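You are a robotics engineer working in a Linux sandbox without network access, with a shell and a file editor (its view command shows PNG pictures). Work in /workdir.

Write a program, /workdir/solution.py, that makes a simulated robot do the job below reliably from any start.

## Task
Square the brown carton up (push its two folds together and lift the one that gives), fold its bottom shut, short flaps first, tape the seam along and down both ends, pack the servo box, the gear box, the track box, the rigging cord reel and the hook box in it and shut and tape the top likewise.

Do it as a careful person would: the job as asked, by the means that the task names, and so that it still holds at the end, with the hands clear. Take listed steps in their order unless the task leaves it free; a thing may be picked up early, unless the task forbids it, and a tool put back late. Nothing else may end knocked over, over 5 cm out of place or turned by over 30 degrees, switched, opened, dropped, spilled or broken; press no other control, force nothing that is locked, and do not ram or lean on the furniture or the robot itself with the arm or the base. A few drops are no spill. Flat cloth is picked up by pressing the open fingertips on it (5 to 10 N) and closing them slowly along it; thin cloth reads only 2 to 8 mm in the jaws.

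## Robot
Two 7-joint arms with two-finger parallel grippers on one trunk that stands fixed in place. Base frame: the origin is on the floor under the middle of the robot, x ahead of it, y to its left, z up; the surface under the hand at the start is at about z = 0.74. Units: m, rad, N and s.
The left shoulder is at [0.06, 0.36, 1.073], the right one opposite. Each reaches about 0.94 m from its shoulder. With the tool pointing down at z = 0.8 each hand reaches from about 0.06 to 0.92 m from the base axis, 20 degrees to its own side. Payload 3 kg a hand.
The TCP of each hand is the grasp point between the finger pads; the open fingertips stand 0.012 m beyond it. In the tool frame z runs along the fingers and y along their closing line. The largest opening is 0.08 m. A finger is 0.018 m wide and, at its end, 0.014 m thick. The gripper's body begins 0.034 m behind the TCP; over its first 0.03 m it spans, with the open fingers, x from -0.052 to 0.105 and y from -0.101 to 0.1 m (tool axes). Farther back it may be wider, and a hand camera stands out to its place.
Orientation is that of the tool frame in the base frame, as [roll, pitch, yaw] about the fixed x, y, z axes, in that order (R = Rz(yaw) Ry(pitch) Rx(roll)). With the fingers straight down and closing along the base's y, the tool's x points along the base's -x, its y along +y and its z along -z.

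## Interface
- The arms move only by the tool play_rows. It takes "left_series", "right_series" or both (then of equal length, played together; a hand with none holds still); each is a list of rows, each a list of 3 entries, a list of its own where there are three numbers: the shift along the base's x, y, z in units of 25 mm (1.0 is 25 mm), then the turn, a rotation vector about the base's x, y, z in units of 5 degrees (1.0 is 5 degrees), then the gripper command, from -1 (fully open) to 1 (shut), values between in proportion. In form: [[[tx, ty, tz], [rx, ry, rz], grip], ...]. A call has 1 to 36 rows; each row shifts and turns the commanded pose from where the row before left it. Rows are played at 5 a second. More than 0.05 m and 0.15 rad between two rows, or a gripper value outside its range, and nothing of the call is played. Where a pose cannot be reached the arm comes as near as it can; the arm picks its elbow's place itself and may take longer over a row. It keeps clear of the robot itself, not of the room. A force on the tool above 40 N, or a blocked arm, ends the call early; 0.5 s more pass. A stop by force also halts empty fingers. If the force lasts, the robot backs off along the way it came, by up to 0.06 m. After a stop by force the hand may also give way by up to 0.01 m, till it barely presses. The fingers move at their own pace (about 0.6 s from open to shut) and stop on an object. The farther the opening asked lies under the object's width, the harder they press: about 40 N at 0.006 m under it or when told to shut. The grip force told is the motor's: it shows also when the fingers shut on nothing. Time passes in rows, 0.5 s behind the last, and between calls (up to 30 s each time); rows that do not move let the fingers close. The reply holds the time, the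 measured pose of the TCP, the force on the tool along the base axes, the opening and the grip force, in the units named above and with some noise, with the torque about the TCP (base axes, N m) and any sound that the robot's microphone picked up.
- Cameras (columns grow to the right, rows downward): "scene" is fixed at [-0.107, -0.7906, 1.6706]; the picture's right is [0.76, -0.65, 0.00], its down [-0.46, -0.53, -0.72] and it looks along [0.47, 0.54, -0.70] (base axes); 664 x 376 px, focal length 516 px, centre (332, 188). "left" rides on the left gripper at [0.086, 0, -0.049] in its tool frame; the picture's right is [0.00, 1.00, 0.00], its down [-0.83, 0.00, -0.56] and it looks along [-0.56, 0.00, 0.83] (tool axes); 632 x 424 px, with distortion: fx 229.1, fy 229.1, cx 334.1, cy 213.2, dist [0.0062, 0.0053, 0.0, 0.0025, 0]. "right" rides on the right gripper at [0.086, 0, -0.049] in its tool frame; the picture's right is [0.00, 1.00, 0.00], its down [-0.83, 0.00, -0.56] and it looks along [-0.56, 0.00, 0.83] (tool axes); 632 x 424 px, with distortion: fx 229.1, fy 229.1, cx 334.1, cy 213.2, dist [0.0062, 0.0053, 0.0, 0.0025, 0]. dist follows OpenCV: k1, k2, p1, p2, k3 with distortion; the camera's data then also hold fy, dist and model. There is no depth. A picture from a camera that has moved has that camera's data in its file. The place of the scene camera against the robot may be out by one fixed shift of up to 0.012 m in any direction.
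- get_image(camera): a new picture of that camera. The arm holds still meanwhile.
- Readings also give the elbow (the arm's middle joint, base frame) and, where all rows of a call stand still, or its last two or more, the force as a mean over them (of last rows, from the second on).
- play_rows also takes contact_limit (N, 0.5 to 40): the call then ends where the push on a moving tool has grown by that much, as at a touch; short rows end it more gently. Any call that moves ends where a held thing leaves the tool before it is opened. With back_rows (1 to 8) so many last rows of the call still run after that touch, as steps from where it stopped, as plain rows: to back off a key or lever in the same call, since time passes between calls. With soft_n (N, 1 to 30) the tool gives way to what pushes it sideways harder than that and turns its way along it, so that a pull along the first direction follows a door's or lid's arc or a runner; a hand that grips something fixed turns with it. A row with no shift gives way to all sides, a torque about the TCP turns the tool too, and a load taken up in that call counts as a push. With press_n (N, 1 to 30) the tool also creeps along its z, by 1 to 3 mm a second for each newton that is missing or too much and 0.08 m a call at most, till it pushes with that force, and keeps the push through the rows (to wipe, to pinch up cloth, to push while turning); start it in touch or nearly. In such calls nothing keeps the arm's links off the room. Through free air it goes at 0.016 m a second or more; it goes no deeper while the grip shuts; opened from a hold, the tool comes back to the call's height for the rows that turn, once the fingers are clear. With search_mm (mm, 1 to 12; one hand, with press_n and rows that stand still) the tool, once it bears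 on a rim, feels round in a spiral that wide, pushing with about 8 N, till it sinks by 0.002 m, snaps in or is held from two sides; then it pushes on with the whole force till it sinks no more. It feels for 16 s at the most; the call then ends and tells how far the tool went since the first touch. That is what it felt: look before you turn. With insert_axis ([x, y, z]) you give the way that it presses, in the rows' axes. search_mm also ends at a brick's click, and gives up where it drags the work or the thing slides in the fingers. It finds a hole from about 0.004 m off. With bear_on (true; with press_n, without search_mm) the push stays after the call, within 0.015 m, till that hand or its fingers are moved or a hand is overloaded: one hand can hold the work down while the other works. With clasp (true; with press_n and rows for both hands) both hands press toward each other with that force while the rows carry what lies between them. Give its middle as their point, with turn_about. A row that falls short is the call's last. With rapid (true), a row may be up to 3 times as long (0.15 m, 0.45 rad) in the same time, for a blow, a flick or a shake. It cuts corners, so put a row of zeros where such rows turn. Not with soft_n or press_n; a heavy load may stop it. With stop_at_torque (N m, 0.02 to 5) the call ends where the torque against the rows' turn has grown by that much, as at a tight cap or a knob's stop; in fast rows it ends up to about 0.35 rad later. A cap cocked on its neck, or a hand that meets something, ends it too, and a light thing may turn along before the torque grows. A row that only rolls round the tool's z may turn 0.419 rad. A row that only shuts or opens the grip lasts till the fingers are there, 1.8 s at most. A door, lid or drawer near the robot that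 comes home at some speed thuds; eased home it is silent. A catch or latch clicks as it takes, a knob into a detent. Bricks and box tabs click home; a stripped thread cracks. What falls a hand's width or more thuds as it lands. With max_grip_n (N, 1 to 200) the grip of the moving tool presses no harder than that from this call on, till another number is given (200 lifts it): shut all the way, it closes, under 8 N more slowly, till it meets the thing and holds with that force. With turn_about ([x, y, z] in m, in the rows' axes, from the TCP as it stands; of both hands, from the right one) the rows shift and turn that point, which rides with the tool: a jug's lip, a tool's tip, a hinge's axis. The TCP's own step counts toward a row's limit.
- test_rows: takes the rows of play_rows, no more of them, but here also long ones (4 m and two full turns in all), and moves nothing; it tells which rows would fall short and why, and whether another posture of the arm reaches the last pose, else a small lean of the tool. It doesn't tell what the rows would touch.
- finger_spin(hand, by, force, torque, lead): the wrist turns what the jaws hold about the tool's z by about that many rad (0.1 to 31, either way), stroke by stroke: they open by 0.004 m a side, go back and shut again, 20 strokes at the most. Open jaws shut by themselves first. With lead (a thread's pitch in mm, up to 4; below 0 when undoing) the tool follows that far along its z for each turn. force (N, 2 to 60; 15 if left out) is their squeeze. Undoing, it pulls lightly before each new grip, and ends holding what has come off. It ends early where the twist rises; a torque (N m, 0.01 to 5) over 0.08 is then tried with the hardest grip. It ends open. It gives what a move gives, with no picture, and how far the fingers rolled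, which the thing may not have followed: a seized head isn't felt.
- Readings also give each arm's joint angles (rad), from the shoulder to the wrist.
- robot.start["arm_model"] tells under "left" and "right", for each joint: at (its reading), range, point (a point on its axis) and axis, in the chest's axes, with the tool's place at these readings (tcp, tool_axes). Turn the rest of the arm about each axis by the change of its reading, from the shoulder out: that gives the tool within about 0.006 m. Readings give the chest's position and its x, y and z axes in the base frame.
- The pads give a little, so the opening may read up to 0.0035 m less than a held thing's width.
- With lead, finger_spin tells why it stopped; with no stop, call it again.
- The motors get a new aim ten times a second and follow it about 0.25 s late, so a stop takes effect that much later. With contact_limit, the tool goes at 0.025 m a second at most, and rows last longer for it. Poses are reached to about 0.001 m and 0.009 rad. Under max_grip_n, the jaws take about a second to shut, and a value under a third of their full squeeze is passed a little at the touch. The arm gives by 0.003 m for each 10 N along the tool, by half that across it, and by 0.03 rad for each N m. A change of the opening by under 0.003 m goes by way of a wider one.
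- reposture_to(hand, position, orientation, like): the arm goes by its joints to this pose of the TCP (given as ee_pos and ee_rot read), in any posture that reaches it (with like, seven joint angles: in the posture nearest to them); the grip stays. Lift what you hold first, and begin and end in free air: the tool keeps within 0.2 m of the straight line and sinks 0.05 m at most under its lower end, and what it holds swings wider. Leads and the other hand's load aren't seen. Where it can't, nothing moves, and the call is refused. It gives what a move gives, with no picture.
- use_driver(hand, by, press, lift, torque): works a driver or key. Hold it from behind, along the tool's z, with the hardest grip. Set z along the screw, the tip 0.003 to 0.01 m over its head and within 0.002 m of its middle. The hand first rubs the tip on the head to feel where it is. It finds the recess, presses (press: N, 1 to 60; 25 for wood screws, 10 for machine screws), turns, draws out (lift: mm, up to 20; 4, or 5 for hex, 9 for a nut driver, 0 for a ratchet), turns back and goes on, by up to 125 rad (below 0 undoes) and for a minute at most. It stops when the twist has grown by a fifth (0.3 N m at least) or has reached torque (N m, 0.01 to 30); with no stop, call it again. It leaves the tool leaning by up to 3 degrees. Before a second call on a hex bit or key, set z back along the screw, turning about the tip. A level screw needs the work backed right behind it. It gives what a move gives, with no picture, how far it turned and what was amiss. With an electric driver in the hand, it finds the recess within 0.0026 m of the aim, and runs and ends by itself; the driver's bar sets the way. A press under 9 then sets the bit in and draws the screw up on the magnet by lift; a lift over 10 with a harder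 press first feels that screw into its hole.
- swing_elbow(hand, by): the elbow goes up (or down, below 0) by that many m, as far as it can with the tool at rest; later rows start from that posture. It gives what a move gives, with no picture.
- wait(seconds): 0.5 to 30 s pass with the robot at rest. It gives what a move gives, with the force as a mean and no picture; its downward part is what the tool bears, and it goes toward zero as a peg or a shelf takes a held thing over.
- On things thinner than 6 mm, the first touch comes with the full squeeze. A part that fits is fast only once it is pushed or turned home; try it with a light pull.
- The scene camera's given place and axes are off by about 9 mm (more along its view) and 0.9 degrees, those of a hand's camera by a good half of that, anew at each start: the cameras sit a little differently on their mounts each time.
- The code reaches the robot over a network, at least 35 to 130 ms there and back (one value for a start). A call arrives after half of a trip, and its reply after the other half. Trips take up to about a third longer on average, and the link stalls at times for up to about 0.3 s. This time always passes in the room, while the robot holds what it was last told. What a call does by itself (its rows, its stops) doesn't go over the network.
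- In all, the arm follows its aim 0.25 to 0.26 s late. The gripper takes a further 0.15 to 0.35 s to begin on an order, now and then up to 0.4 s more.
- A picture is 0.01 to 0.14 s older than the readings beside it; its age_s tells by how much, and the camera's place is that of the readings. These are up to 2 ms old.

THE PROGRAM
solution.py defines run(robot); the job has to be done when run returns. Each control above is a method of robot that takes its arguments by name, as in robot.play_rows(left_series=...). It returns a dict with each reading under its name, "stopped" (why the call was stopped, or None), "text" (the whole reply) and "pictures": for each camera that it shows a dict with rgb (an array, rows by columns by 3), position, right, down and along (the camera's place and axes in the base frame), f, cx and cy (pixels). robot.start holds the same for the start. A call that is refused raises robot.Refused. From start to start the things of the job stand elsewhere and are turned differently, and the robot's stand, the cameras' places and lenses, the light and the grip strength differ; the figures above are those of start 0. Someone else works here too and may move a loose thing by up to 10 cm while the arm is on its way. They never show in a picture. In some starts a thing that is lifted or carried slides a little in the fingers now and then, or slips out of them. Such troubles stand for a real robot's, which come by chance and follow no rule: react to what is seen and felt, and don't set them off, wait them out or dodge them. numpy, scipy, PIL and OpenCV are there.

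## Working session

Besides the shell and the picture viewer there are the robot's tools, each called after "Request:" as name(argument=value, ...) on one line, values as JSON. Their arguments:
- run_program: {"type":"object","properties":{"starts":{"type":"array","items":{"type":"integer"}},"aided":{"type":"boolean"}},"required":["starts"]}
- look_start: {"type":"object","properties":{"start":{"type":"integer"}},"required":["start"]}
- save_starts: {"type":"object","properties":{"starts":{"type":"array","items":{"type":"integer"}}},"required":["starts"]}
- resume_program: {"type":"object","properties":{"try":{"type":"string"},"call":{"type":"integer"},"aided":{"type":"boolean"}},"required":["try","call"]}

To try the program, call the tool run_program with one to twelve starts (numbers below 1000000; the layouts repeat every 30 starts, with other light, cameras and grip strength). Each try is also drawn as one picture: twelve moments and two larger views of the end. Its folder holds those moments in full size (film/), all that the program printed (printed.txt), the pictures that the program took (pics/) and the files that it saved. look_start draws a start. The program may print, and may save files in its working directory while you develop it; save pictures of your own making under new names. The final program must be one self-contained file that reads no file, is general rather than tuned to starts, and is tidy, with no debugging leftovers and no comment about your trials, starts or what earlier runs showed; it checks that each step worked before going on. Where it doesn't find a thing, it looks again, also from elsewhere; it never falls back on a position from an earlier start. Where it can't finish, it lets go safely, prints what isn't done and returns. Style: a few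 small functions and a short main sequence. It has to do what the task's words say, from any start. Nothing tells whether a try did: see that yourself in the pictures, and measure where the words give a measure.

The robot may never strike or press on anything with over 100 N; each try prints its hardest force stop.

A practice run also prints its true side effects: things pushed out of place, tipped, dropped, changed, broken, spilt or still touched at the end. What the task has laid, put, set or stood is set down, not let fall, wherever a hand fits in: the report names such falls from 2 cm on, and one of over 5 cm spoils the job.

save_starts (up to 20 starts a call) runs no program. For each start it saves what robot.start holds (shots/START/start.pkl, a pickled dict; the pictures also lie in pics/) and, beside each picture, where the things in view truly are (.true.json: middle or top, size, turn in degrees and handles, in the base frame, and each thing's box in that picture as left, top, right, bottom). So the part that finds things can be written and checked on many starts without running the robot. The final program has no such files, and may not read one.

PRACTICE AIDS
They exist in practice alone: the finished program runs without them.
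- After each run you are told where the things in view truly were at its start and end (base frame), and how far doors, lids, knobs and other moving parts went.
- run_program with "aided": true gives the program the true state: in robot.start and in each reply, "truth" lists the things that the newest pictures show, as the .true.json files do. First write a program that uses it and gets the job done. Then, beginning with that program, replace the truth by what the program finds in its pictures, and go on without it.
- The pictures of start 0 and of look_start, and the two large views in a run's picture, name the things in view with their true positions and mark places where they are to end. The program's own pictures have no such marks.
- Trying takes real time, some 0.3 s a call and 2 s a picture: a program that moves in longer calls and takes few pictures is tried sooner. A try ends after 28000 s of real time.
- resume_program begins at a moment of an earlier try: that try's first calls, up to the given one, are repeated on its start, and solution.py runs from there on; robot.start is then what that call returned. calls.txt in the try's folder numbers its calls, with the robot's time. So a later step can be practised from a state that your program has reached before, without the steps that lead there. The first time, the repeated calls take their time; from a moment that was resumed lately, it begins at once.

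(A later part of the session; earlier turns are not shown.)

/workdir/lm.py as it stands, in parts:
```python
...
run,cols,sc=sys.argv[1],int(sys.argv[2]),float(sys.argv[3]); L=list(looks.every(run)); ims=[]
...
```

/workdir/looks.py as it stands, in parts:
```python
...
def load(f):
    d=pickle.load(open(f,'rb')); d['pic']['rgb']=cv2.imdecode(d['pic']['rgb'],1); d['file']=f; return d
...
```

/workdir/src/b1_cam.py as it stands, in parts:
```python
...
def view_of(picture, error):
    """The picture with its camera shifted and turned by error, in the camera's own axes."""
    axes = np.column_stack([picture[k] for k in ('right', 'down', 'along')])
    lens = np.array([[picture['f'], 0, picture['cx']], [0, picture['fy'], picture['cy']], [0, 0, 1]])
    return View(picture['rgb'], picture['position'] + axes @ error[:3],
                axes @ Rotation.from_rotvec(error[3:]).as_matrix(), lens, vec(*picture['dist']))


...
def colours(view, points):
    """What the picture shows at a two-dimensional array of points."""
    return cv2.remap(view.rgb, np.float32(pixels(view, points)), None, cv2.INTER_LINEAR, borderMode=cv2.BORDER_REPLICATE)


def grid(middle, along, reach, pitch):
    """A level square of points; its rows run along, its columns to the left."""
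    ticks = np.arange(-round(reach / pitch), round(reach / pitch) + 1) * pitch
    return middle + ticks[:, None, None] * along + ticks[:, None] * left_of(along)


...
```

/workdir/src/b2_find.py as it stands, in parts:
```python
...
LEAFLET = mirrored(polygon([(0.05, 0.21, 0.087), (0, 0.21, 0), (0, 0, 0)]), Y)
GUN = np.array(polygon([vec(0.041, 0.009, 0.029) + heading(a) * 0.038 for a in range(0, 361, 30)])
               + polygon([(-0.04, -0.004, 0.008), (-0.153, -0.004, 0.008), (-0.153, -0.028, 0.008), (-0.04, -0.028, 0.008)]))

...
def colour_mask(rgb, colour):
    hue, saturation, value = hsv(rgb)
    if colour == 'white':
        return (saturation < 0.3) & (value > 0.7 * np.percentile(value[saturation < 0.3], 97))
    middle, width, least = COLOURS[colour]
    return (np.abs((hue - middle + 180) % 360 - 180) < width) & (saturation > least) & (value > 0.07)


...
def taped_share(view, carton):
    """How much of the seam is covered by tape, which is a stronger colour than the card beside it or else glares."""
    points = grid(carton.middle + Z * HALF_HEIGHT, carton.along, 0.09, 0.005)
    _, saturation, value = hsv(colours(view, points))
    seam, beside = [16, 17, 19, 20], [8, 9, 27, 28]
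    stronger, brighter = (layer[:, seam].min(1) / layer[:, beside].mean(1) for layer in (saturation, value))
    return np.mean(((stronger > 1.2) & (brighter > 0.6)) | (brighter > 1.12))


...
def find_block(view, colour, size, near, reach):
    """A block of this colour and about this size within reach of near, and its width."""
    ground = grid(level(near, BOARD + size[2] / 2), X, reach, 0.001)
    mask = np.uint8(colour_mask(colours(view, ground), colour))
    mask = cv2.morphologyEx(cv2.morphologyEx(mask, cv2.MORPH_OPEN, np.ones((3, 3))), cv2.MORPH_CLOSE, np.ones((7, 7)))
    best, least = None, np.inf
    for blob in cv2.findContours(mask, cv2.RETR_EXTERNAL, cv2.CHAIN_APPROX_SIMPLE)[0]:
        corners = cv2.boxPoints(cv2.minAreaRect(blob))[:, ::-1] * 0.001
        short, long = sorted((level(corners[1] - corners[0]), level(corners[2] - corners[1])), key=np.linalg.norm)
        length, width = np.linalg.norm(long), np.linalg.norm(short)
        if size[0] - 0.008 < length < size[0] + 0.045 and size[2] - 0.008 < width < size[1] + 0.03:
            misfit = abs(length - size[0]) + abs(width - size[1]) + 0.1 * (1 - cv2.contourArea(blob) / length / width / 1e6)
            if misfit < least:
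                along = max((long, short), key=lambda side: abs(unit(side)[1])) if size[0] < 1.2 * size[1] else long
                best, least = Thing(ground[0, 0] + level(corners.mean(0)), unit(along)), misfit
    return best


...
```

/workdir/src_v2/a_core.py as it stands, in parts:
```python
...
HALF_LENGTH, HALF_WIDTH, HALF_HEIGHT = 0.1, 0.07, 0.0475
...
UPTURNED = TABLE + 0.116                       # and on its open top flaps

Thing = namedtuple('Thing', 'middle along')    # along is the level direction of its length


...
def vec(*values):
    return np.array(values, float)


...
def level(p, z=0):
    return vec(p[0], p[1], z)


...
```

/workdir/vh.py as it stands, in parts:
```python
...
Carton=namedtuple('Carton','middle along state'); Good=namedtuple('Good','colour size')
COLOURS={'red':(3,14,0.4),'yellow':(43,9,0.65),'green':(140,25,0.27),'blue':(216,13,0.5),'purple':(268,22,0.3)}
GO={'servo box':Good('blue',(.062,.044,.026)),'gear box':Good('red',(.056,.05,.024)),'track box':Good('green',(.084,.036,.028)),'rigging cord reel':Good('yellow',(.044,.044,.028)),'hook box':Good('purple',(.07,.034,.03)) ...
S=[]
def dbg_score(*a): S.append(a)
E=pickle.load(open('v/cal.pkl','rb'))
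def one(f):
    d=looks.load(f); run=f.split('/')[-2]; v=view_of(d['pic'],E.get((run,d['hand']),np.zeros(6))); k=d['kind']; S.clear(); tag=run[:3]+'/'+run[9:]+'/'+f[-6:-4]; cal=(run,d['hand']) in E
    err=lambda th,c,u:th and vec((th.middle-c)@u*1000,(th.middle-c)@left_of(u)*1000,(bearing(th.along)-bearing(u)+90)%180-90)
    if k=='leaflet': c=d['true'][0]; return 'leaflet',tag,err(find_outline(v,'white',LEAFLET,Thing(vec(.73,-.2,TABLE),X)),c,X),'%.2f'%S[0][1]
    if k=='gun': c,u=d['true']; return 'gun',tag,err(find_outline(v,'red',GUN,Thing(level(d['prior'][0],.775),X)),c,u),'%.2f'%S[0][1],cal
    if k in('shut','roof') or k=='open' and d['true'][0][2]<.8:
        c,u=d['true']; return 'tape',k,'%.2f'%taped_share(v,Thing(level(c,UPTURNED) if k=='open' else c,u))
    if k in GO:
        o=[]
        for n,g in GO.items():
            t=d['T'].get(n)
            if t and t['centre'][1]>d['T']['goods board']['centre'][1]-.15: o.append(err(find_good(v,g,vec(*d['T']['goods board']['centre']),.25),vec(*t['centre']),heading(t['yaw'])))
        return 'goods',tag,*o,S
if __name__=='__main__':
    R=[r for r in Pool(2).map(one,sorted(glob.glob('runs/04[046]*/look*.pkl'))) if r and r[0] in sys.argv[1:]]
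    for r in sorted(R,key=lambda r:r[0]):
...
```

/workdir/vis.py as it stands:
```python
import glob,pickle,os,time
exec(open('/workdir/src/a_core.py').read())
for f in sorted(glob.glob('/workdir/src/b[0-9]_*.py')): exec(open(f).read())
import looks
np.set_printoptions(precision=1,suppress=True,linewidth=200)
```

```bash
cd /workdir && python3 - <<'E'
s=open('src/a_core.py').read()
s=s.replace("""Thing = namedtuple('Thing', 'middle along')    # along is the level direction of its length
""","""COLOURS = {'red': (3, 14, 0.4), 'yellow': (43, 9, 0.65), 'green': (140, 25, 0.27), 'blue': (216, 13, 0.5),
           'purple': (268, 22, 0.3)}           # hue, its tolerance, least saturation

Thing = namedtuple('Thing', 'middle along')    # along is the level direction of its length
Carton = namedtuple('Carton', 'middle along state')
Good = namedtuple('Good', 'name colour size slot')
""")
open('src/a_core.py','w').write(s)
s=open('vis.py').read()
s+="""
S=[]
def dbg_score(*a): S.append(a)
def dbg_log(*a): print(*a)
"""
open('vis.py','w').write(s)
s=open('vh.py').read()
import re
L=[l for l in s.split('\n') if not l.startswith(('Carton=','COLOURS=','S=[]','def dbg_score'))]
s='\n'.join(L).replace("Good('blue'","Good('','blue'").replace("Good('red'","Good('','red'").replace("Good('green'","Good('','green'").replace("Good('yellow'","Good('','yellow'").replace("Good('purple'","Good('','purple'")
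s=re.sub(r"(\(\.0\d+,\.0\d+,\.0\d+\))\)",r"\1,0)",s)
open('vh.py','w').write(s)
E
time python3 vh.py leaflet gun tape goods 2>&1 | cut -c1-220; cat looks.py lm.py
```

```text
goods 040/3/11 [-1.2  2.7  0.8] [-8.5  2.3  0.3] None [ 4.3 -6.5  1. ] [-3.6  1.7  1. ] []
goods 040/3/13 [-1.2  2.7  0.8] [-4.4  5.2  4. ] [ 4.4 -6.4  1. ] [-3.6  1.7  1.1] []
goods 040/3/15 None [ 4.6 -6.5  1. ] [-3.8  1.8  1. ] []
goods 040/3/17 [ 4.1 -6.6  1. ] [-3.3  2.3  1.2] []
goods 040/3/19 [ 4.4 -6.1  1. ] []
goods 040/8/11 [0.5 7.6 0.4] [6.2 7.7 0.5] [0.5 0.2 0.3] [-7.  -1.1  0. ] [ 6.9 11.2  1.1] [('white', np.float64(1.5187849005063376))]
goods 040/8/13 [0.7 7.7 0.6] [0.5 0.4 0.5] [-7.2 -1.3  0. ] [ 7.2 10.9  1.5] [('white', np.float64(1.5187849005063376))]
goods 040/8/15 [0.4 0.2 0.5] [-7.  -1.2  0. ] [ 6.7 11.1  0.8] [('white', np.float64(1.5187849005063376))]
goods 040/8/17 [-6.5 -1.2  0. ] [ 5.9 11.1  0. ] [('white', np.float64(1.5187849005063376))]
goods 040/8/19 [-6.9 -1.2  0. ] [('white', np.float64(1.5187849005063376))]
goods 044/0/11 [-0.1 -1.7  0. ] [-15.4  -0.9 -10.7] [-0.6 -5.7  1. ] [-3.7  4.5  1. ] [2.8 3.6 0.7] [('white', np.float64(1.5187849005063376))]
goods 044/0/13 [-0.2 -1.6 -0.1] [-0.7 -5.5  1.1] [-3.7  4.5  1. ] [2.6 3.2 0.7] [('white', np.float64(1.5187849005063376))]
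goods 044/0/15 [-0.5 -5.4  0.6] [-3.8  4.2  1. ] [2.9 3.9 0.6] [('white', np.float64(1.5187849005063376))]
goods 044/0/17 [-4.   4.2  1. ] [3.  3.7 0.4] [('white', np.float64(1.5187849005063376))]
goods 044/22/11 [ 4.5 -3.5  0.6] [ 5.1 -2.6  0.6] [ 4.3 -3.   0.5] [-4.2  3.3  0. ] [ 5.3 -6.6  0.3] []
goods 044/28/11 [-3.2  2.5 -0.2] [-0.5  1.  -0.7] [-3.7 -2.4 -0. ] [-0.2  1.4  0. ] [0.2 1.7 0.1] []
goods 044/28/13 [-2.9  2.5 -0.2] [-3.6 -2.2  0.1] [-0.2  1.2  0. ] [ 0.3  1.8 -0.2] []
goods 044/28/15 [-3.4 -2.3 -0. ] [-0.3  1.4  0. ] [0.5 1.7 0.2] []
goods 044/28/17 [-0.4  1.3  0. ] [ 0.6  1.7 -0.3] []
goods 044/28/19 [-0.3  1.2  0. ] []
goods 046/0/20 [-1.5  1.5  0.2] [1.  0.3 0.3] [-2.9 -1.8 -0.1] [0.1 1.6 1. ] [1.8 5.  0.5] []
goods 046/14/20 [-1.6  2.7 -0.7] [-0.6  2.   2. ] [-3.  0.  0.] [ 1.8 -1.2 -3. ] [ 0.7 -0.2 -0.2] []
goods 046/14/22 [-0.5  0.7 -0.7] [-3.  0.  0.] [ 1.5 -1.  -3. ] [ 1.  -0.6  0.1] []
goods 046/20/20 [-1.5  3.   0.1] [ 1.   2.4 -0.5] [-3.5 -1.5  0. ] [-1.4  0.2 -3. ] [2.5 2.7 0.6] []
goods 046/26/20 [-1.1  2.  -0.5] [ 0.7  1.2 -0.6] [-4.3 -1.7 -0.6] [0.4 0.5 0. ] [2.1 1.  0.1] [('disc', np.float32(0.80833215))]
goods 046/26/22 [1.2 1.6 0.6] [-5.2 -1.7 -0.1] [0.2 0.4 0. ] [2.3 1.3 0.5] [('disc', np.float32(0.80833215))]
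goods 046/26/24 [-4.1 -1.5 -0.2] [0.1 0.4 0. ] [2.4 1.2 0.3] []
goods 046/26/26 [0.3 0.2 0. ] [2.3 1.1 0.3] []
goods 046/26/28 [ 2.2  1.2 -0.3] []
gun 040/3/07 [-1.9 -2.   0.8] 1.92 False
gun 040/3/25 [-2.2 -2.7  1. ] 1.92 False
gun 040/8/07 [-6.  -2.6 -0.2] 1.81 False
gun 040/8/25 [-6.  -2.6 -0.4] 1.80 False
gun 044/0/07 [-6.  -3.8  0.1] 1.82 False
gun 044/14/07 [-4.2  4.7  0.5] 1.84 False
gun 044/22/07 [-4.8 -3.   1.1] 1.98 False
gun 044/28/07 [-4.8 -3.5  1.8] 1.99 False
gun 044/28/25 [-5.1 -3.5  1.6] 1.99 False
gun 046/0/16 [-6.8 -0.1  0.3] 1.85 True
gun 046/12/16 [-5.8  0.6  0.5] 1.92 True
gun 046/14/16 [-4.9  0.4  0.5] 1.94 True
gun 046/20/16 [-6.8 -1.3  1. ] 1.88 True
gun 046/24/16 [-6.2 -0.1 -0.1] 1.94 True
gun 046/26/16 [-8.  -1.3  0.4] 1.90 True
gun 046/26/35 [-7.5 -2.2 -0.1] 1.90 True
gun 046/9/16 [-6.9 -0.4  0.9] 1.89 True
leaflet 040/26/01 [ 4.9 -3.9  0.2] 1.58
leaflet 040/3/01 [ 4.9 -1.4  0.5] 1.87
leaflet 040/8/01 [ 2.8 -4.3 -0.7] 1.88
leaflet 044/0/01 [ 2.6 -5.3  0. ] 1.86
leaflet 044/12/01 [-7.5  2.3 -1.9] 1.52
leaflet 044/14/01 [6.5 9.6 0. ] 1.82
leaflet 044/20/01 [ 0.5  2.5 -0.1] 1.67
leaflet 044/22/01 [ 3.5 -2.5  3.2] 1.49
leaflet 044/26/01 [ 2.2 -4.3  0.2] 1.62
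leaflet 044/28/01 [3.5 4.8 2.8] 1.43
leaflet 044/9/01 [-3.7 -6.9 -0.3] 1.57
leaflet 046/0/09 [ 0.5 -0.7  0. ] 1.87
leaflet 046/12/09 [ 2.1  0.9 -2.3] 1.80
leaflet 046/14/09 [ 1.5  0.8 -0.3] 1.72
leaflet 046/20/09 [0.7 1.5 0.8] 1.69
leaflet 046/22/09 [ 2.1 -0.2  2.5] 1.69
leaflet 046/24/09 [-0.8  0.6 -0.2] 1.75
leaflet 046/26/09 [-0.1 -0.1 -0.2] 1.69
leaflet 046/9/09 [0.6 1.  0.2] 1.68
shut 0.84 0.86 0.86 0.86 0.84 0.43 0.95 0.84 0.97 0.86 0.95 0.97 1.00 1.00 0.81
roof 0.00 0.00 0.00 0.00 0.00 0.00 0.00 0.00 0.00 0.00 0.00 0.00 0.00 0.00 0.00 0.00 0.00 0.00 0.00 0.00 0.00 0.00 0.00 0.00 0.00
open 0.86 0.86 0.84 0.86 0.86 0.86 0.92 0.08 0.95 0.95 0.95 0.95 0.97 0.92 0.92 0.11 0.95 0.95 0.95 0.95 0.43 0.89 0.92 0.95 0.92 0.92 0.92 0.92 0.22 0.84 0.11 0.11 0.27 0.92 0.92 0.92 0.89 0.89 0.92 0.89 0.46
import pickle,glob,cv2,numpy as np
def load(f):
    d=pickle.load(open(f,'rb')); d['pic']['rgb']=cv2.imdecode(d['pic']['rgb'],1); d['file']=f; return d
def every(pat='*'):
    for f in sorted(glob.glob('/workdir/runs/%s/look*.pkl'%pat)): yield load(f)
import sys,looks,cv2,numpy as np
run,cols,sc=sys.argv[1],int(sys.argv[2]),float(sys.argv[3]); L=list(looks.every(run)); ims=[]
for i in map(int,sys.argv[4:]):
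    d=L[i-1]; im=cv2.resize(np.ascontiguousarray(d['pic']['rgb'][::-1,::-1,::-1]),None,fx=sc,fy=sc,interpolation=cv2.INTER_AREA); cv2.putText(im,'%d %s %s'%(i,d['kind'],d['hand']),(5,im.shape[0]-6),0,.5,(255,255,255),1); ims.append(im)
while len(ims)%cols: ims.append(ims[0]*0)
cv2.imwrite('v/a.png',np.vstack([np.hstack(ims[i:i+cols]) for i in range(0,len(ims),cols)]))
real	0m43.764s
user	1m10.524s
sys	0m13.442s
```

```bash
cd /workdir && cat > vt.py <<'E'
from vis import *
E=pickle.load(open('v/cal.pkl','rb'))
ims=[];n=0
for f in sorted(glob.glob('runs/04[046]*/look*.pkl')):
    d=looks.load(f); run=f.split('/')[-2]; k=d['kind']
    if k=='shut' or k=='open' and d['true'][0][2]<.8:
        if k=='open':
            n+=1
            if n%3: continue
        v=view_of(d['pic'],E.get((run,d['hand']),np.zeros(6))); c,u=d['true']; t=Thing(level(c,UPTURNED) if k=='open' else c,u)
        im=colours(v,grid(t.middle+Z*HALF_HEIGHT,u,.11,.001))[:,30:-30,::-1].copy()
        cv2.putText(im,'%s %s %.2f'%(run[1:3]+'/'+run[9:],k,taped_share(v,t)),(2,12),0,.4,(255,255,255),1); ims.append(im)
while len(ims)%10: ims.append(ims[0]*0)
cv2.imwrite('v/a.png',np.vstack([np.hstack(ims[i:i+10]) for i in range(0,len(ims),10)]))
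E
python3 vt.py; python3 lm.py '040*3' 2 1 11 15; cp v/a.png v/b.png; python3 vt.py; ls runs | tail -12
```

```text
044_start28
044_start9
045_start12
045_start14
046_start0
046_start12
046_start14
046_start20
046_start22
046_start24
046_start26
046_start9
```

View /workdir/v/a.png

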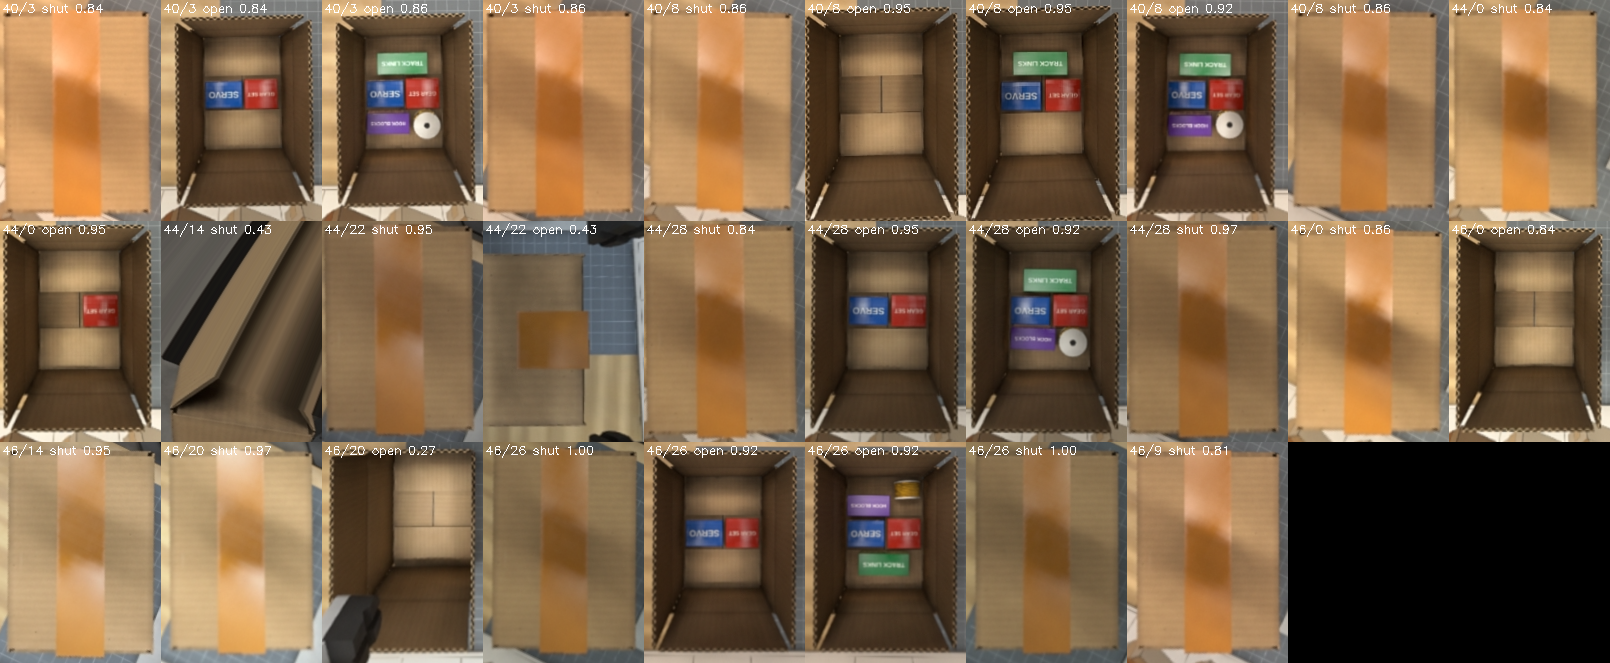

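View /workdir/v/b.png

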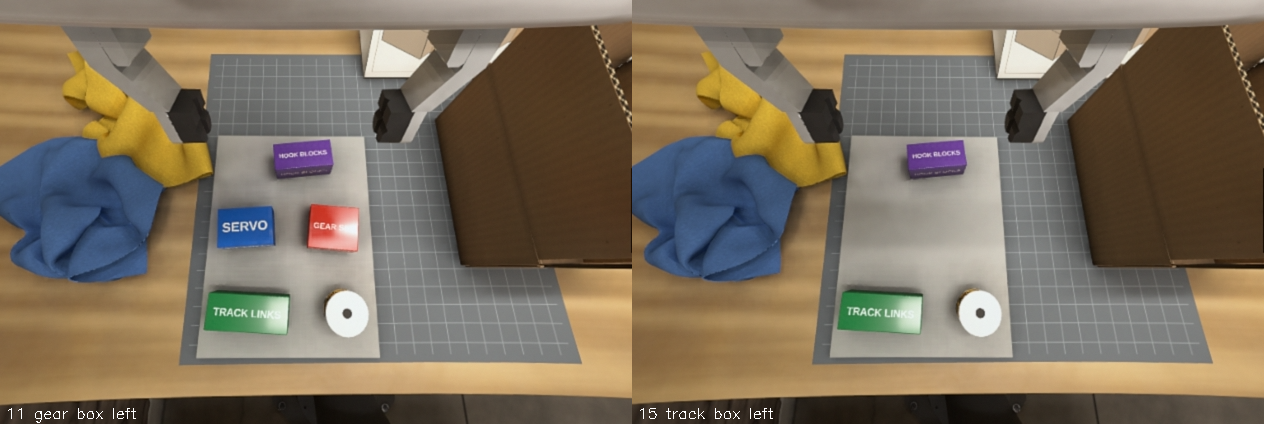

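```bash
cd /workdir && python3 - <<'E'
s=open('src/b2_find.py').read()
s=s.replace("""    return (np.abs((hue - middle + 180) % 360 - 180) < width) & (saturation > least) & (value > 0.07)
""","""    glaring = np.maximum(1, value / 0.45)
    return (np.abs((hue - middle + 180) % 360 - 180) < width) & (saturation * glaring > least) & (value > 0.07)
""")
s=s.replace("""    seam, beside = [16, 17, 19, 20], [8, 9, 27, 28]
    stronger, brighter = (layer[:, seam].min(1) / layer[:, beside].mean(1) for layer in (saturation, value))
    return np.mean(((stronger > 1.2) & (brighter > 0.6)) | (brighter > 1.12))
""","""    seam, beside = [16, 17, 19, 20], [7, 11, 25, 29]
    stronger, brighter = (layer[:, seam].min(1) / layer[:, beside].mean(1) for layer in (saturation, value))
    flat = value[:, beside].min(1) > 0.6 * value[:, beside].max(1)
    return np.mean(flat & (((stronger > 1.15) & (brighter > 0.6)) | (brighter > 1.12)))
""")
s=s.replace("vec(0.041, 0.009, 0.029)","vec(0.035, 0.009, 0.029)").replace("[(-0.04, -0.004, 0.008), (-0.153, -0.004, 0.008), (-0.153, -0.028, 0.008), (-0.04, -0.028, 0.008)]","[(-0.046, -0.004, 0.008), (-0.159, -0.004, 0.008), (-0.159, -0.028, 0.008), (-0.046, -0.028, 0.008)]")
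s=s.replace("size[0] - 0.008 < length","size[0] - 0.015 < length")
open('src/b2_find.py','w').write(s)
s=open('vh.py').read()
s=s.replace("return 'goods',tag,*o,S","return 'goods',tag,*o,*['%.2f'%x[1] for x in S]").replace("def one(f):","def one(f):\n  r=one_(f); return r\ndef one_(f):")
open('vh.py','w').write(s)
E
time python3 vh.py gun tape goods 2>&1 | cut -c1-220 | grep -v -E "/(13|15|17|19|24|26|28) "
```

```text
goods 040/3/11 [-1.2  2.4  0.9] [-4.6  2.6  1. ] [-2.7  4.6  1.1] [ 4.3 -6.5  1. ] [-3.3  1.9  1. ] 0.73
goods 040/8/11 [0.5 7.8 0.4] [6.8 8.2 0.6] [0.5 0.2 0.3] [-7.  -1.1  0. ] [ 7.1 11.7  0.3] 0.83
goods 044/0/11 [-0.1 -1.8  0.2] [ 4.5 -1.2  1.2] [ 0.  -6.   0.4] [-3.7  4.5  1. ] [3.3 4.  0.9] 0.77
goods 044/22/11 [ 4.5 -3.4  0.4] [ 5.5 -2.3  0.6] [ 4.3 -3.   0.5] [-4.2  3.3  0. ] [ 5.6 -6.6  0.3] 0.83
goods 044/28/11 [-3.2  2.6 -0.2] [ 0.1  1.5 -0.4] [-3.7 -2.4 -0. ] [-0.2  1.4  0. ] [0.5 1.9 0. ] 0.86
goods 046/0/20 [-1.4  1.4 -0.4] [2.  0.1 0.3] [-2.8 -1.8 -0.1] [0.1 1.6 1. ] [2.1 5.  0.1] 0.78
goods 046/14/20 [-1.6  2.5 -0.9] [-0.1  1.2 -0.5] [-2.5  0.   0. ] [ 1.8 -1.2 -3. ] [ 1.2  0.3 -0.2] 0.75
goods 046/14/22 [ 0.2  0.8 -0.3] [-2.5 -0.5  0. ] [ 1.5 -1.  -3. ] [ 1.5 -0.1 -0.1] 0.72
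goods 046/20/20 [-1.5  3.   0.1] [ 1.7  2.5 -0. ] [-2.5 -1.5  0. ] [-1.4  0.2 -3. ] [3.  3.2 1. ] 0.78
goods 046/26/20 [-1.1  1.8 -0.5] [ 1.5  1.3 -0. ] [-3.8 -1.6 -0. ] [0.4 0.5 0. ] [2.3 1.1 0.3] 0.81
goods 046/26/22 [ 1.8  1.3 -0.1] [-3.7 -1.7 -0.1] [0.2 0.4 0. ] [2.5 1.3 0.4] 0.81
gun 040/3/07 [ 4.1 -2.2  0.8] 1.92 False
gun 040/3/25 [ 3.8 -2.6  1. ] 1.92 False
gun 040/8/07 [ 0.1 -2.7 -0.2] 1.81 False
gun 040/8/25 [ 0.2 -2.4 -0.2] 1.80 False
gun 044/0/07 [-0.  -3.7  0.1] 1.82 False
gun 044/14/07 [1.8 4.7 0.5] 1.84 False
gun 044/22/07 [ 1.2 -2.8  1.1] 1.98 False
gun 044/28/07 [ 1.  -3.4  1.8] 1.99 False
gun 044/28/25 [ 0.7 -3.3  1.6] 1.99 False
gun 046/0/16 [-0.8 -0.   0.3] 1.85 True
gun 046/12/16 [0.2 0.6 0.5] 1.92 True
gun 046/14/16 [1.1 0.7 0.5] 1.95 True
gun 046/20/16 [-0.9 -1.3  0.9] 1.89 True
gun 046/24/16 [-0.2 -0.3 -0.1] 1.95 True
gun 046/26/16 [-2.  -1.3  0.4] 1.90 True
gun 046/26/35 [-1.6 -2.  -0.1] 1.90 True
gun 046/9/16 [-0.9 -0.3  1. ] 1.90 True
shut 0.86 0.84 0.92 0.92 0.92 0.11 1.00 0.97 0.95 0.95 0.97 0.97 1.00 1.00 0.81
roof 0.00 0.00 0.00 0.00 0.00 0.00 0.00 0.00 0.00 0.00 0.00 0.00 0.00 0.00 0.00 0.00 0.00 0.00 0.00 0.00 0.00 0.00 0.00 0.00 0.00
open 0.95 0.92 0.92 0.89 0.73 0.59 0.76 0.08 0.54 0.59 0.49 0.51 0.59 0.51 0.76 0.11 0.57 0.65 0.59 0.73 0.62 0.65 0.49 0.43 0.57 0.49 0.51 0.68 0.05 0.41 0.05 0.05 0.03 0.70 0.68 0.76 0.73 0.81 0.70 0.84 0.22
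real	0m40.144s
user	1m4.117s
sys	0m12.210s
```

```bash
cd /workdir && cat > vt.py <<'E'
from vis import *
E=pickle.load(open('v/cal.pkl','rb'))
R={'shut':[],'open':[]}
for f in sorted(glob.glob('runs/04[046]*/look*.pkl')):
    d=looks.load(f); run=f.split('/')[-2]; k=d['kind']
    if k=='shut' or k=='open' and d['true'][0][2]<.8:
        v=view_of(d['pic'],E.get((run,d['hand']),np.zeros(6))); c,u=d['true']; t=Thing(level(c,UPTURNED) if k=='open' else c,u)
        _,s,val=hsv(colours(v,grid(t.middle+Z*HALF_HEIGHT,u,.09,.005)))
        R[k].append(np.median(val[:,[7,29]])/np.percentile(v.rgb.max(2),85)*255)
np.set_printoptions(precision=2)
for k in R: print(k,np.sort(R[k]))
E
python3 vt.py
```

```text
shut [0.47 0.82 0.88 0.88 0.89 0.89 0.89 0.9  0.9  0.9  0.9  0.9  0.91 0.92 0.93]
open [0.29 0.29 0.3  0.3  0.3  0.3  0.3  0.3  0.3  0.3  0.3  0.31 0.31 0.31 0.31 0.31 0.31 0.31 0.32 0.34 0.34 0.34 0.35 0.35 0.35 0.35 0.35 0.36 0.37 0.37 0.38 0.38 0.38 0.38 0.38 0.39 0.42 0.45 0.48
 0.49 0.71]
```

```bash
cd /workdir && grep -h -E "^    (bear|far|top|corner|near|lean|away)|astride|sideways|gun" runs/046_start26/log.txt | cut -c1-190; for r in 0 9 14 20; do grep -h -E "^    (far|near|lean)" runs/046_start$r/log.txt | cut -c1-150; done; cat dry.py dryjob.py p.sh
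```

```text
LOOK gun [ 0.508 -0.381  0.775] -9 moved [-0.0055  0.034 ] 
[gun 0.0222 29N] t=246 [0.457, 0.0, 0.856] -155.0 90 89.5 L [-0. -0.  0.] R [ 0. -0.  0.]
[astride] t=259 [0.456, 0.0, 0.856] -155.0 90 bB=88 fB=88 L [ 1. -1. 10.] R [ 0.  0. -4.]
    bear 2.5 [-115.9    0.5  -49.6] F [-2. -0.  1.] T -0.35 0.0218 
    bear 3.8 [-114.9    1.3  -49.7] F [-3. -1.  2.] T -0.61 0.0218 
    bear 3.9 [-114.8    1.4  -49.3] F [-3. -0. -1.] T -0.62 0.0218 
    bear 4.5 [-114.4    1.3  -49.2] F [-5. -1.  0.] T -0.73 0.0221 
    far [-113.2    0.8   -3.1] F [-3. -0. -0.] T -0.63 0.0221  rip, rip
    top [-72.9  -0.1  12.5] F [-1. -0.  7.] T -0.08 0.0219  rip rip
    top [85.  -0.8 12.4] F [0. 0. 8.] T -0.33 0.0219  rip, rip, rip, rip, rip rip
[sideways] t=295 [0.456, 0.0, 0.856] -155.0 90  L [ 0. -0.  6.] R [ 1. -0.  4.]
    top [96.   0.5 12.5] F [-1.  0.  7.] T -0.30 0.0219 
    corner [120.7   0.1  -8.6] F [-0. -0.  0.] T 0.35 0.0219 
    bear -0.6 [117.1  -0.7  -8. ] F [ 1. -1. -0.] T 0.26 0.0219 
    bear 3.0 [115.1  -0.6 -10.4] F [3. 1. 0.] T 0.76 0.0219 
    bear 3.0 [114.1  -1.  -10.7] F [ 3. -0.  0.] T 0.77 0.0221  rip
    bear 3.8 [112.7  -0.4 -11. ] F [ 4. -1. -0.] T 0.88 0.0221 
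    bear 3.8 [112.1  -0.8 -11. ] F [4. 0. 0.] T 0.88 0.0221 
    near [111.7  -0.4 -50. ] F [4. 0. 0.] T 0.78 0.0221  rip
    lean 41 [111.5  -0.6 -48.3] F [ 6. -0.  1.] T 0.91 0.0222  snap
    away [   1.5 -223.1   97.8] F [ 0. -0. -0.] T 0.30 0.0221 
[gun down] t=329 [0.457, 0.0, 0.856] -154.0 90  L [-0. -0. -0.] R [ 0. -0. -1.]
LOOK gun [ 0.51  -0.38   0.775] -9 moved [-0.0035  0.035 ] 
[gun 0.0220 29N] t=654 [0.457, 0.001, 0.787] 25.0 90  L [ 0. -0. -0.] R [-0. -0.  0.]
[astride] t=668 [0.457, 0.001, 0.787] 25.0 90 bT=88 fT=88 L [ 0. -1. 11.] R [-0.  0. -4.]
    bear 0.5 [-117.7   -1.4  -47.5] F [-1. -0. -0.] T 0.02 0.022  thud thud thud thud thud
    bear 3.9 [-116.6   -1.4  -47.4] F [-4. -1.  1.] T -0.65 0.022  rip
    bear 4.4 [-116.2   -0.9  -47.2] F [-4. -1.  1.] T -0.73 0.0219 
    far [-113.7   -1.3   -1.4] F [-3. -0.  2.] T -0.38 0.0219  rip
    top [-72.3  -0.1   8.9] F [-1. -0.  7.] T -0.02 0.0221  rip rip
    top [84.2 -0.1  9.1] F [-1. -0.  7.] T -0.20 0.0221  rip, rip, rip, rip, rip rip
[sideways] t=703 [0.457, 0.001, 0.787] 25.0 90  L [-2.  1.  8.] R [-0. -0.  4.]
    top [102.    0.9   6.6] F [ 2. -0.  3.] T 0.50 0.0221 
    corner [119.7  -0.2  -7.5] F [-0.  0.  0.] T 0.29 0.0221 
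    bear 0.0 [114.9  -1.   -7.3] F [-0.  1. -1.] T 0.29 0.0221 
    bear 2.0 [112.2  -0.5  -8.3] F [ 1.  0. -0.] T 0.56 0.0221 
    bear 2.8 [112.3  -0.5  -8.7] F [3. 0. 0.] T 0.67 0.0221 
    bear 3.8 [111.2  -0.5  -9. ] F [ 4. -0. -0.] T 0.82 0.022  rip
    bear 3.8 [110.6  -0.   -9.7] F [ 4.  0. -0.] T 0.82 0.022 
    bear 3.9 [110.5   0.   -9.6] F [ 4. -1.  0.] T 0.83 0.022 
    near [109.8  -0.4 -48.3] F [4. 0. 1.] T 0.86 0.0221  rip, snap, rip
    lean 41 [110.4  -0.5 -48.7] F [5. 0. 0.] T 0.75 0.0221  snap
    away [  -0.9 -220.2   99. ] F [-0.  0. -0.] T 0.31 0.0221 
[gun down] t=738 [0.457, 0.001, 0.787] 25.0 90  L [ 0. -0. -0.] R [-1.  1. -0.]
    far [-113.5    1.3   -3.5] F [-4.  0.  1.] T -0.64 0.0216  rip, rip
    near [111.    0.2 -49. ] F [ 4. -0.  1.] T 0.91 0.0216  rip, rip
    lean 41 [111.4   0.1 -49.2] F [4. 0. 1.] T 0.89 0.0216  snap
    far [-113.9    1.5   -2.7] F [-5. -0.  0.] T -0.68 0.022  rip, rip
    near [114.3  -0.2 -47.6] F [ 4. -1.  1.] T 0.80 0.022  rip, rip
    lean 41 [114.1  -1.  -46.7] F [ 3. -0.  0.] T 0.69 0.022  snap
    far [-114.4    1.4   -2.6] F [-3. -0.  0.] T -0.69 0.0217  rip, rip
    near [114.   -0.8 -48.8] F [ 4. -1.  0.] T 0.79 0.0217  rip, rip
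    lean 41 [114.4  -0.5 -48.6] F [ 5. -0.  1.] T 0.84 0.0217  snap
    far [-112.5    0.3   -2.8] F [-4.  1. -0.] T -0.69 0.0221  rip, rip
    near [114.2  -1.  -48.9] F [ 4. -1.  0.] T 0.77 0.0221  rip, rip
    lean 41 [114.2  -0.5 -48.2] F [5. 1. 2.] T 0.83 0.0219  snap
"""Kinematic dry run of the job on known layouts: joint margins, reach, elbow and clearances."""
import sys,inspect,pickle,glob,numpy as np
from multiprocessing import Pool
import ik,lay,looks
from scipy.spatial.transform import Rotation as Rot
def layouts():
    out={}
    for s in range(30):
        T=lay.things(s)
        for f in sorted(glob.glob('/workdir/runs/*_start*/look*.pkl')):
            if int(f.split('_start')[1].split('/')[0].split('_')[0])%30==s:
                d=pickle.load(open(f,'rb'))
                for k,v in d['T'].items():
                    if k=='leaflet' or k=='red tape gun' and v['centre'][2]<.78 or d['kind'] in('leaflet','flat'): T.setdefault(k,v)
        if 'leaflet' not in T: c=T['blue bench towel']['centre'] if 'blue bench towel' in T else None; T['leaflet']=c and dict(centre=[c[0]+.305,c[1]-.565,.873])
        G={12:([.602,-.557,.775],6),20:([.602,-.56,.775],0),9:([.46,-.55,.775],0),24:([.47,-.47,.775],10)}
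        if s in G: T.setdefault('red tape gun',dict(centre=G[s][0],yaw=G[s][1]))
        if s in(12,20): T['leaflet']=dict(centre=[.9,-.275,.873])
        if 'red tape gun' in T and T['leaflet']: out[s]=T
    return out
def handpts(op):
    P=[]
    for s in(-1,1):
        for x in(-.009,.009):
            P+=[(x,s*op/2,.012),(x,s*(op/2+.014),.012),(x,s*(op/2+.022),-.02)]
    nf=len(P)
    for z in(-.036,-.07,-.105):
        for y in np.linspace(-.1,.1,9):
            w=.05 if abs(y)<.03 else .03 if abs(y)<.09 else .022
            P+=[(-w,y,z),(min(w,.032),y,z)]
    for x,z in((.068,-.036),(.105,-.045),(.105,-.075)):
        P+=[(x,-.022,z),(x,.022,z)]
    for z in(-.14,-.18):
        P+=[(.046*np.cos(a),.046*np.sin(a),z) for a in np.arange(8)*np.pi/4]
    return np.array(P),nf
def boxd(P,c,yaw,half):
    a=np.radians(yaw); d=P-c; q=np.abs(np.c_[d[:,0]*np.cos(a)+d[:,1]*np.sin(a),-d[:,0]*np.sin(a)+d[:,1]*np.cos(a),d[:,2]])-half
def cyld(P,c,r,top):
    q=np.c_[np.linalg.norm(P[:,:2]-c[:2],axis=1)-r,P[:,2]-top]
GO=['servo box','gear box','track box','rigging cord reel','hook box']
class Fake:
    def __init__(s,T):
        s.T=T; s.A={'left':ik.L,'right':ik.Rr}; s.q={h:a.at.copy() for h,a in s.A.items()}; s.op={h:.08 for h in s.A}
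        s.pose={h:a.fk(a.at)[:2] for h,a in s.A.items()}; s.worst={}; s.goods=True; s.phase=''; s.t=0; s.start=s.reply(); s.rows=[]
    def reply(s):
        r=dict(text='',stopped=None,time=s.t)
        for h in s.A:
            r.update({h+'_ee_pos':s.pose[h][0],h+'_ee_rot':Rot.from_matrix(s.pose[h][1]).as_euler('xyz'),h+'_opening':s.op[h],h+'_force':np.zeros(3),h+'_wrist_torque':np.zeros(3),h+'_finger_force':0,h+'_joint angles':s.q[h],h+'_mean force':np.array([0,30. if h=='left' else -30.,0])*(s.t<99)+np.array([0,7.5 if h=='left' else -7.5,0])})
        return r
    def label(s):
        st=[f.function for f in inspect.stack(0)]
        st=[f for f in st if f not in('label','note','check','play_rows','reposture_to','move','one','pairs','squeeze','job','run','shut','go','<module>','mapstar','worker','_bootstrap','_launch','__init__','_Popen','start','_repopulate_pool_static','_repopulate_pool','Pool','<listcomp>','<lambda>','attempt','play','locate','_job','set_elbow')]
        st=st or ['misc']
        return s.phase+' '+st[-1]+(' park' if 'park' in st[:-1] else '')
    def note(s,lab,k,v):
        w=s.worst.setdefault(lab,{}); w[k]=min(w.get(k,9),v)
    def follow(s,h,k=.003):
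        A=s.A[h]; q=s.q[h]; p,R=s.pose[h]
        for it in range(4):
            p1,R1,Ax,P=A.fk(q); e=np.r_[p-p1,.3*Rot.from_matrix(R@R1.T).as_rotvec()]
            if it and np.linalg.norm(e)<3e-4: break
            J=np.vstack([np.cross(Ax,p1-P).T,.3*Ax.T]); Ji=J.T@np.linalg.inv(J@J.T+2e-4*np.eye(6))
            dq=Ji@e+(np.eye(7)-Ji@J)@(2*k*(A.at-q))*(it==0); q=q+dq/max(1,np.abs(dq).max()/.3); q[3]=max(q[3],.55)
        s.q[h]=q; return np.linalg.norm(e),P
    def check(s,lab,h,e,J):
        T=s.T; A=s.A[h]; q=s.q[h]; p,R=s.pose[h]; H=h[0].upper()
        s.note(lab,H+'lim',np.minimum(q-A.lo,A.hi-q)[[0,1,2,4,5,6]].min()); s.note(lab,H+'q4',q[3]-100*max(e-.003,0))
        pts,nf=handpts(s.op[h]); P=p+pts@R.T; W=J[4:7]
        if h=='left': s.note(lab,'wall',.54+(T['leaflet']['centre'][1]+.275)-J[3][1]-.12)
        s.note(lab,H+'table',min(P[nf:,2].min(),W[:,2].min()-.06)-.746)
        if h=='left' and s.goods and 'pack' not in lab:
            s.note(lab,'goods',min(boxd(P,np.array(T[n]['centre']),T[n]['yaw'],np.array(T[n]['size'])/2).min() for n in GO if n in T))
        if h=='right' and not any(k in lab for k in('gun','tape')):
            g=T['red tape gun']; a=np.radians(g['yaw']); u=np.array([np.cos(a),np.sin(a),0]); u*=np.sign(u[0]); v=np.cross(ik.Z,u); c=np.array(g['centre'])
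            d=lambda P:min(cyld(P,c+.041*u+.009*v,.058,.804).min(),cyld(P,c+.14*u-.045*v,.013,.804).min(),boxd(P,c-.085*u-.016*v,g['yaw'],np.array([.07,.012,.016])).min())
            s.note(lab,'gun',min(d(P),d(W)-.06))
        lf=np.array(T['leaflet']['centre']); foot=np.array([lf[0]-.0965,lf[1],.74]); up=ik.unit([.153,0,.265]); n=np.cross(ik.Y,up)
        d=lambda P:boxd(np.c_[(P-foot)@up,(P-foot)[:,1],(P-foot)@n],np.array([.153,0,0]),0,np.array([.153,.21,.002])).min()
        s.note(lab,H+'leaf',min(d(P),d(W)-.06))
        s.rows.append((lab,h,p,q.copy(),J[3]))
        return np.vstack([P,W])
    def play_rows(s,left_series=None,right_series=None,**o):
        lab=s.label(); ser={h:x for h,x in(('left',left_series),('right',right_series)) if x}
        for i in range(len(next(iter(ser.values())))):
            if i and all(not np.any(x[i][0]) and np.abs(x[i][1]).max()<1e-6 for x in ser.values()): s.t+=.2; continue
            PP={}
            for h,x in ser.items():
                t,r,g=x[i]; p,R=s.pose[h]
                s.pose[h]=p+np.array(t)*.025,Rot.from_rotvec(np.radians(np.array(r)*5)).as_matrix()@R; s.op[h]=(1-g)*.04
                PP[h]=s.check(lab,h,*s.follow(h))
            for h in s.A:
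                if h not in PP: PP[h]=s.pose[h][0]+handpts(s.op[h])[0]@s.pose[h][1].T
            s.note(lab,'hands',np.linalg.norm(PP['left'][:,None]-PP['right'][None],axis=2).min()); s.t+=.2
        s.t+=.5
        return s.reply()
    def reposture_to(s,hand,position,orientation,like):
        s.pose[hand]=np.array(position),Rot.from_euler('xyz',orientation).as_matrix(); s.q[hand]=np.array(like,float)
        for _ in range(8): s.follow(hand,0)
        return s.reply()
    def wait(s,seconds): s.t+=seconds; return s.reply()
def go(item):
    n,T=item; G={}
    src=''.join(open('/workdir/src/'+f).read() for f in('a_core.py','c_job.py'))+open('/workdir/dryjob.py').read()
    G.update(dbg=lambda *a:0,log=lambda *a:0,dbg_move=lambda *a:0); exec(src,G)
    F=Fake(T); G['job'](G['Arms'](F),F,T); return n,F.worst,F.rows
LIM=dict(lim=.15,q4=.9,wall=.03,table=.02,goods=.015,gun=.02,leaf=.03,hands=.04)
if __name__=='__main__':
    Ls=layouts(); pick=[int(a) for a in sys.argv[1:]] or [0,9,12,20,14,17,22,24,26,28]
    res=Pool(2).map(go,[(n,Ls[n]) for n in pick]); pickle.dump(res,open('v/dry.pkl','wb'))
    for lab in res[0][1]:
        o=''
        for k in res[0][1][lab]:
            v,n=min((w[lab][k],n) for n,w,_ in res if k in w.get(lab,{}))
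            if v<LIM[k.lstrip('LR')]: o+=' %s %.3f(#%d)'%(k,v,n)
        if o: print('%-28s'%lab,o)
_exec=exec
require=lambda *a:0
dbg_tape=dbg_frame=dbg_things=lambda *a:0
def bear_on_wall(arms,inward,give): arms.move(right=[arms.by('right',inward*.008)])
holds_gun=lambda a:True
exec(open('/workdir/src/b_truth.py').read()); exec(open('/workdir/src/d_main.py').read()); _job=job
truth=lambda r:{}; flaps=lambda T:''
Eyes.save=lambda *a:0
def job(arms,F,T):
    F.get_image=lambda camera:dict(pictures={camera:None})
    k=T['back wall']; C=vec(*k['pivot'][:2],TABLE); u=unit(vec(*k['centre'][:2],TABLE)-C)
    def tp(_,kind,prior):
        if kind=='leaflet': return level(vec(*T['leaflet']['centre'])-X*.0965,TABLE),Y
        if kind=='flat': return C+u*.24,u
        if kind=='gun': g=T['red tape gun']; return vec(*g['centre']),heading(g['yaw'])
        if kind in GOODS: F.goods=False; F.phase='T'; return level(T[kind]['centre'],BOARD),Y
        return prior
    globals()['true_pose']=tp
    _job(arms,Eyes(arms))
#!/bin/bash
# p.sh [run-prefix] [sed]
r=${1:-$(ls /workdir/runs | tail -1 | cut -c1-3)}
for d in /workdir/runs/$r*; do echo "== $d $(tail -1 $d/calls.txt)"; cat $(find $d -name log.txt) | sed -E "$2"; done; date
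```

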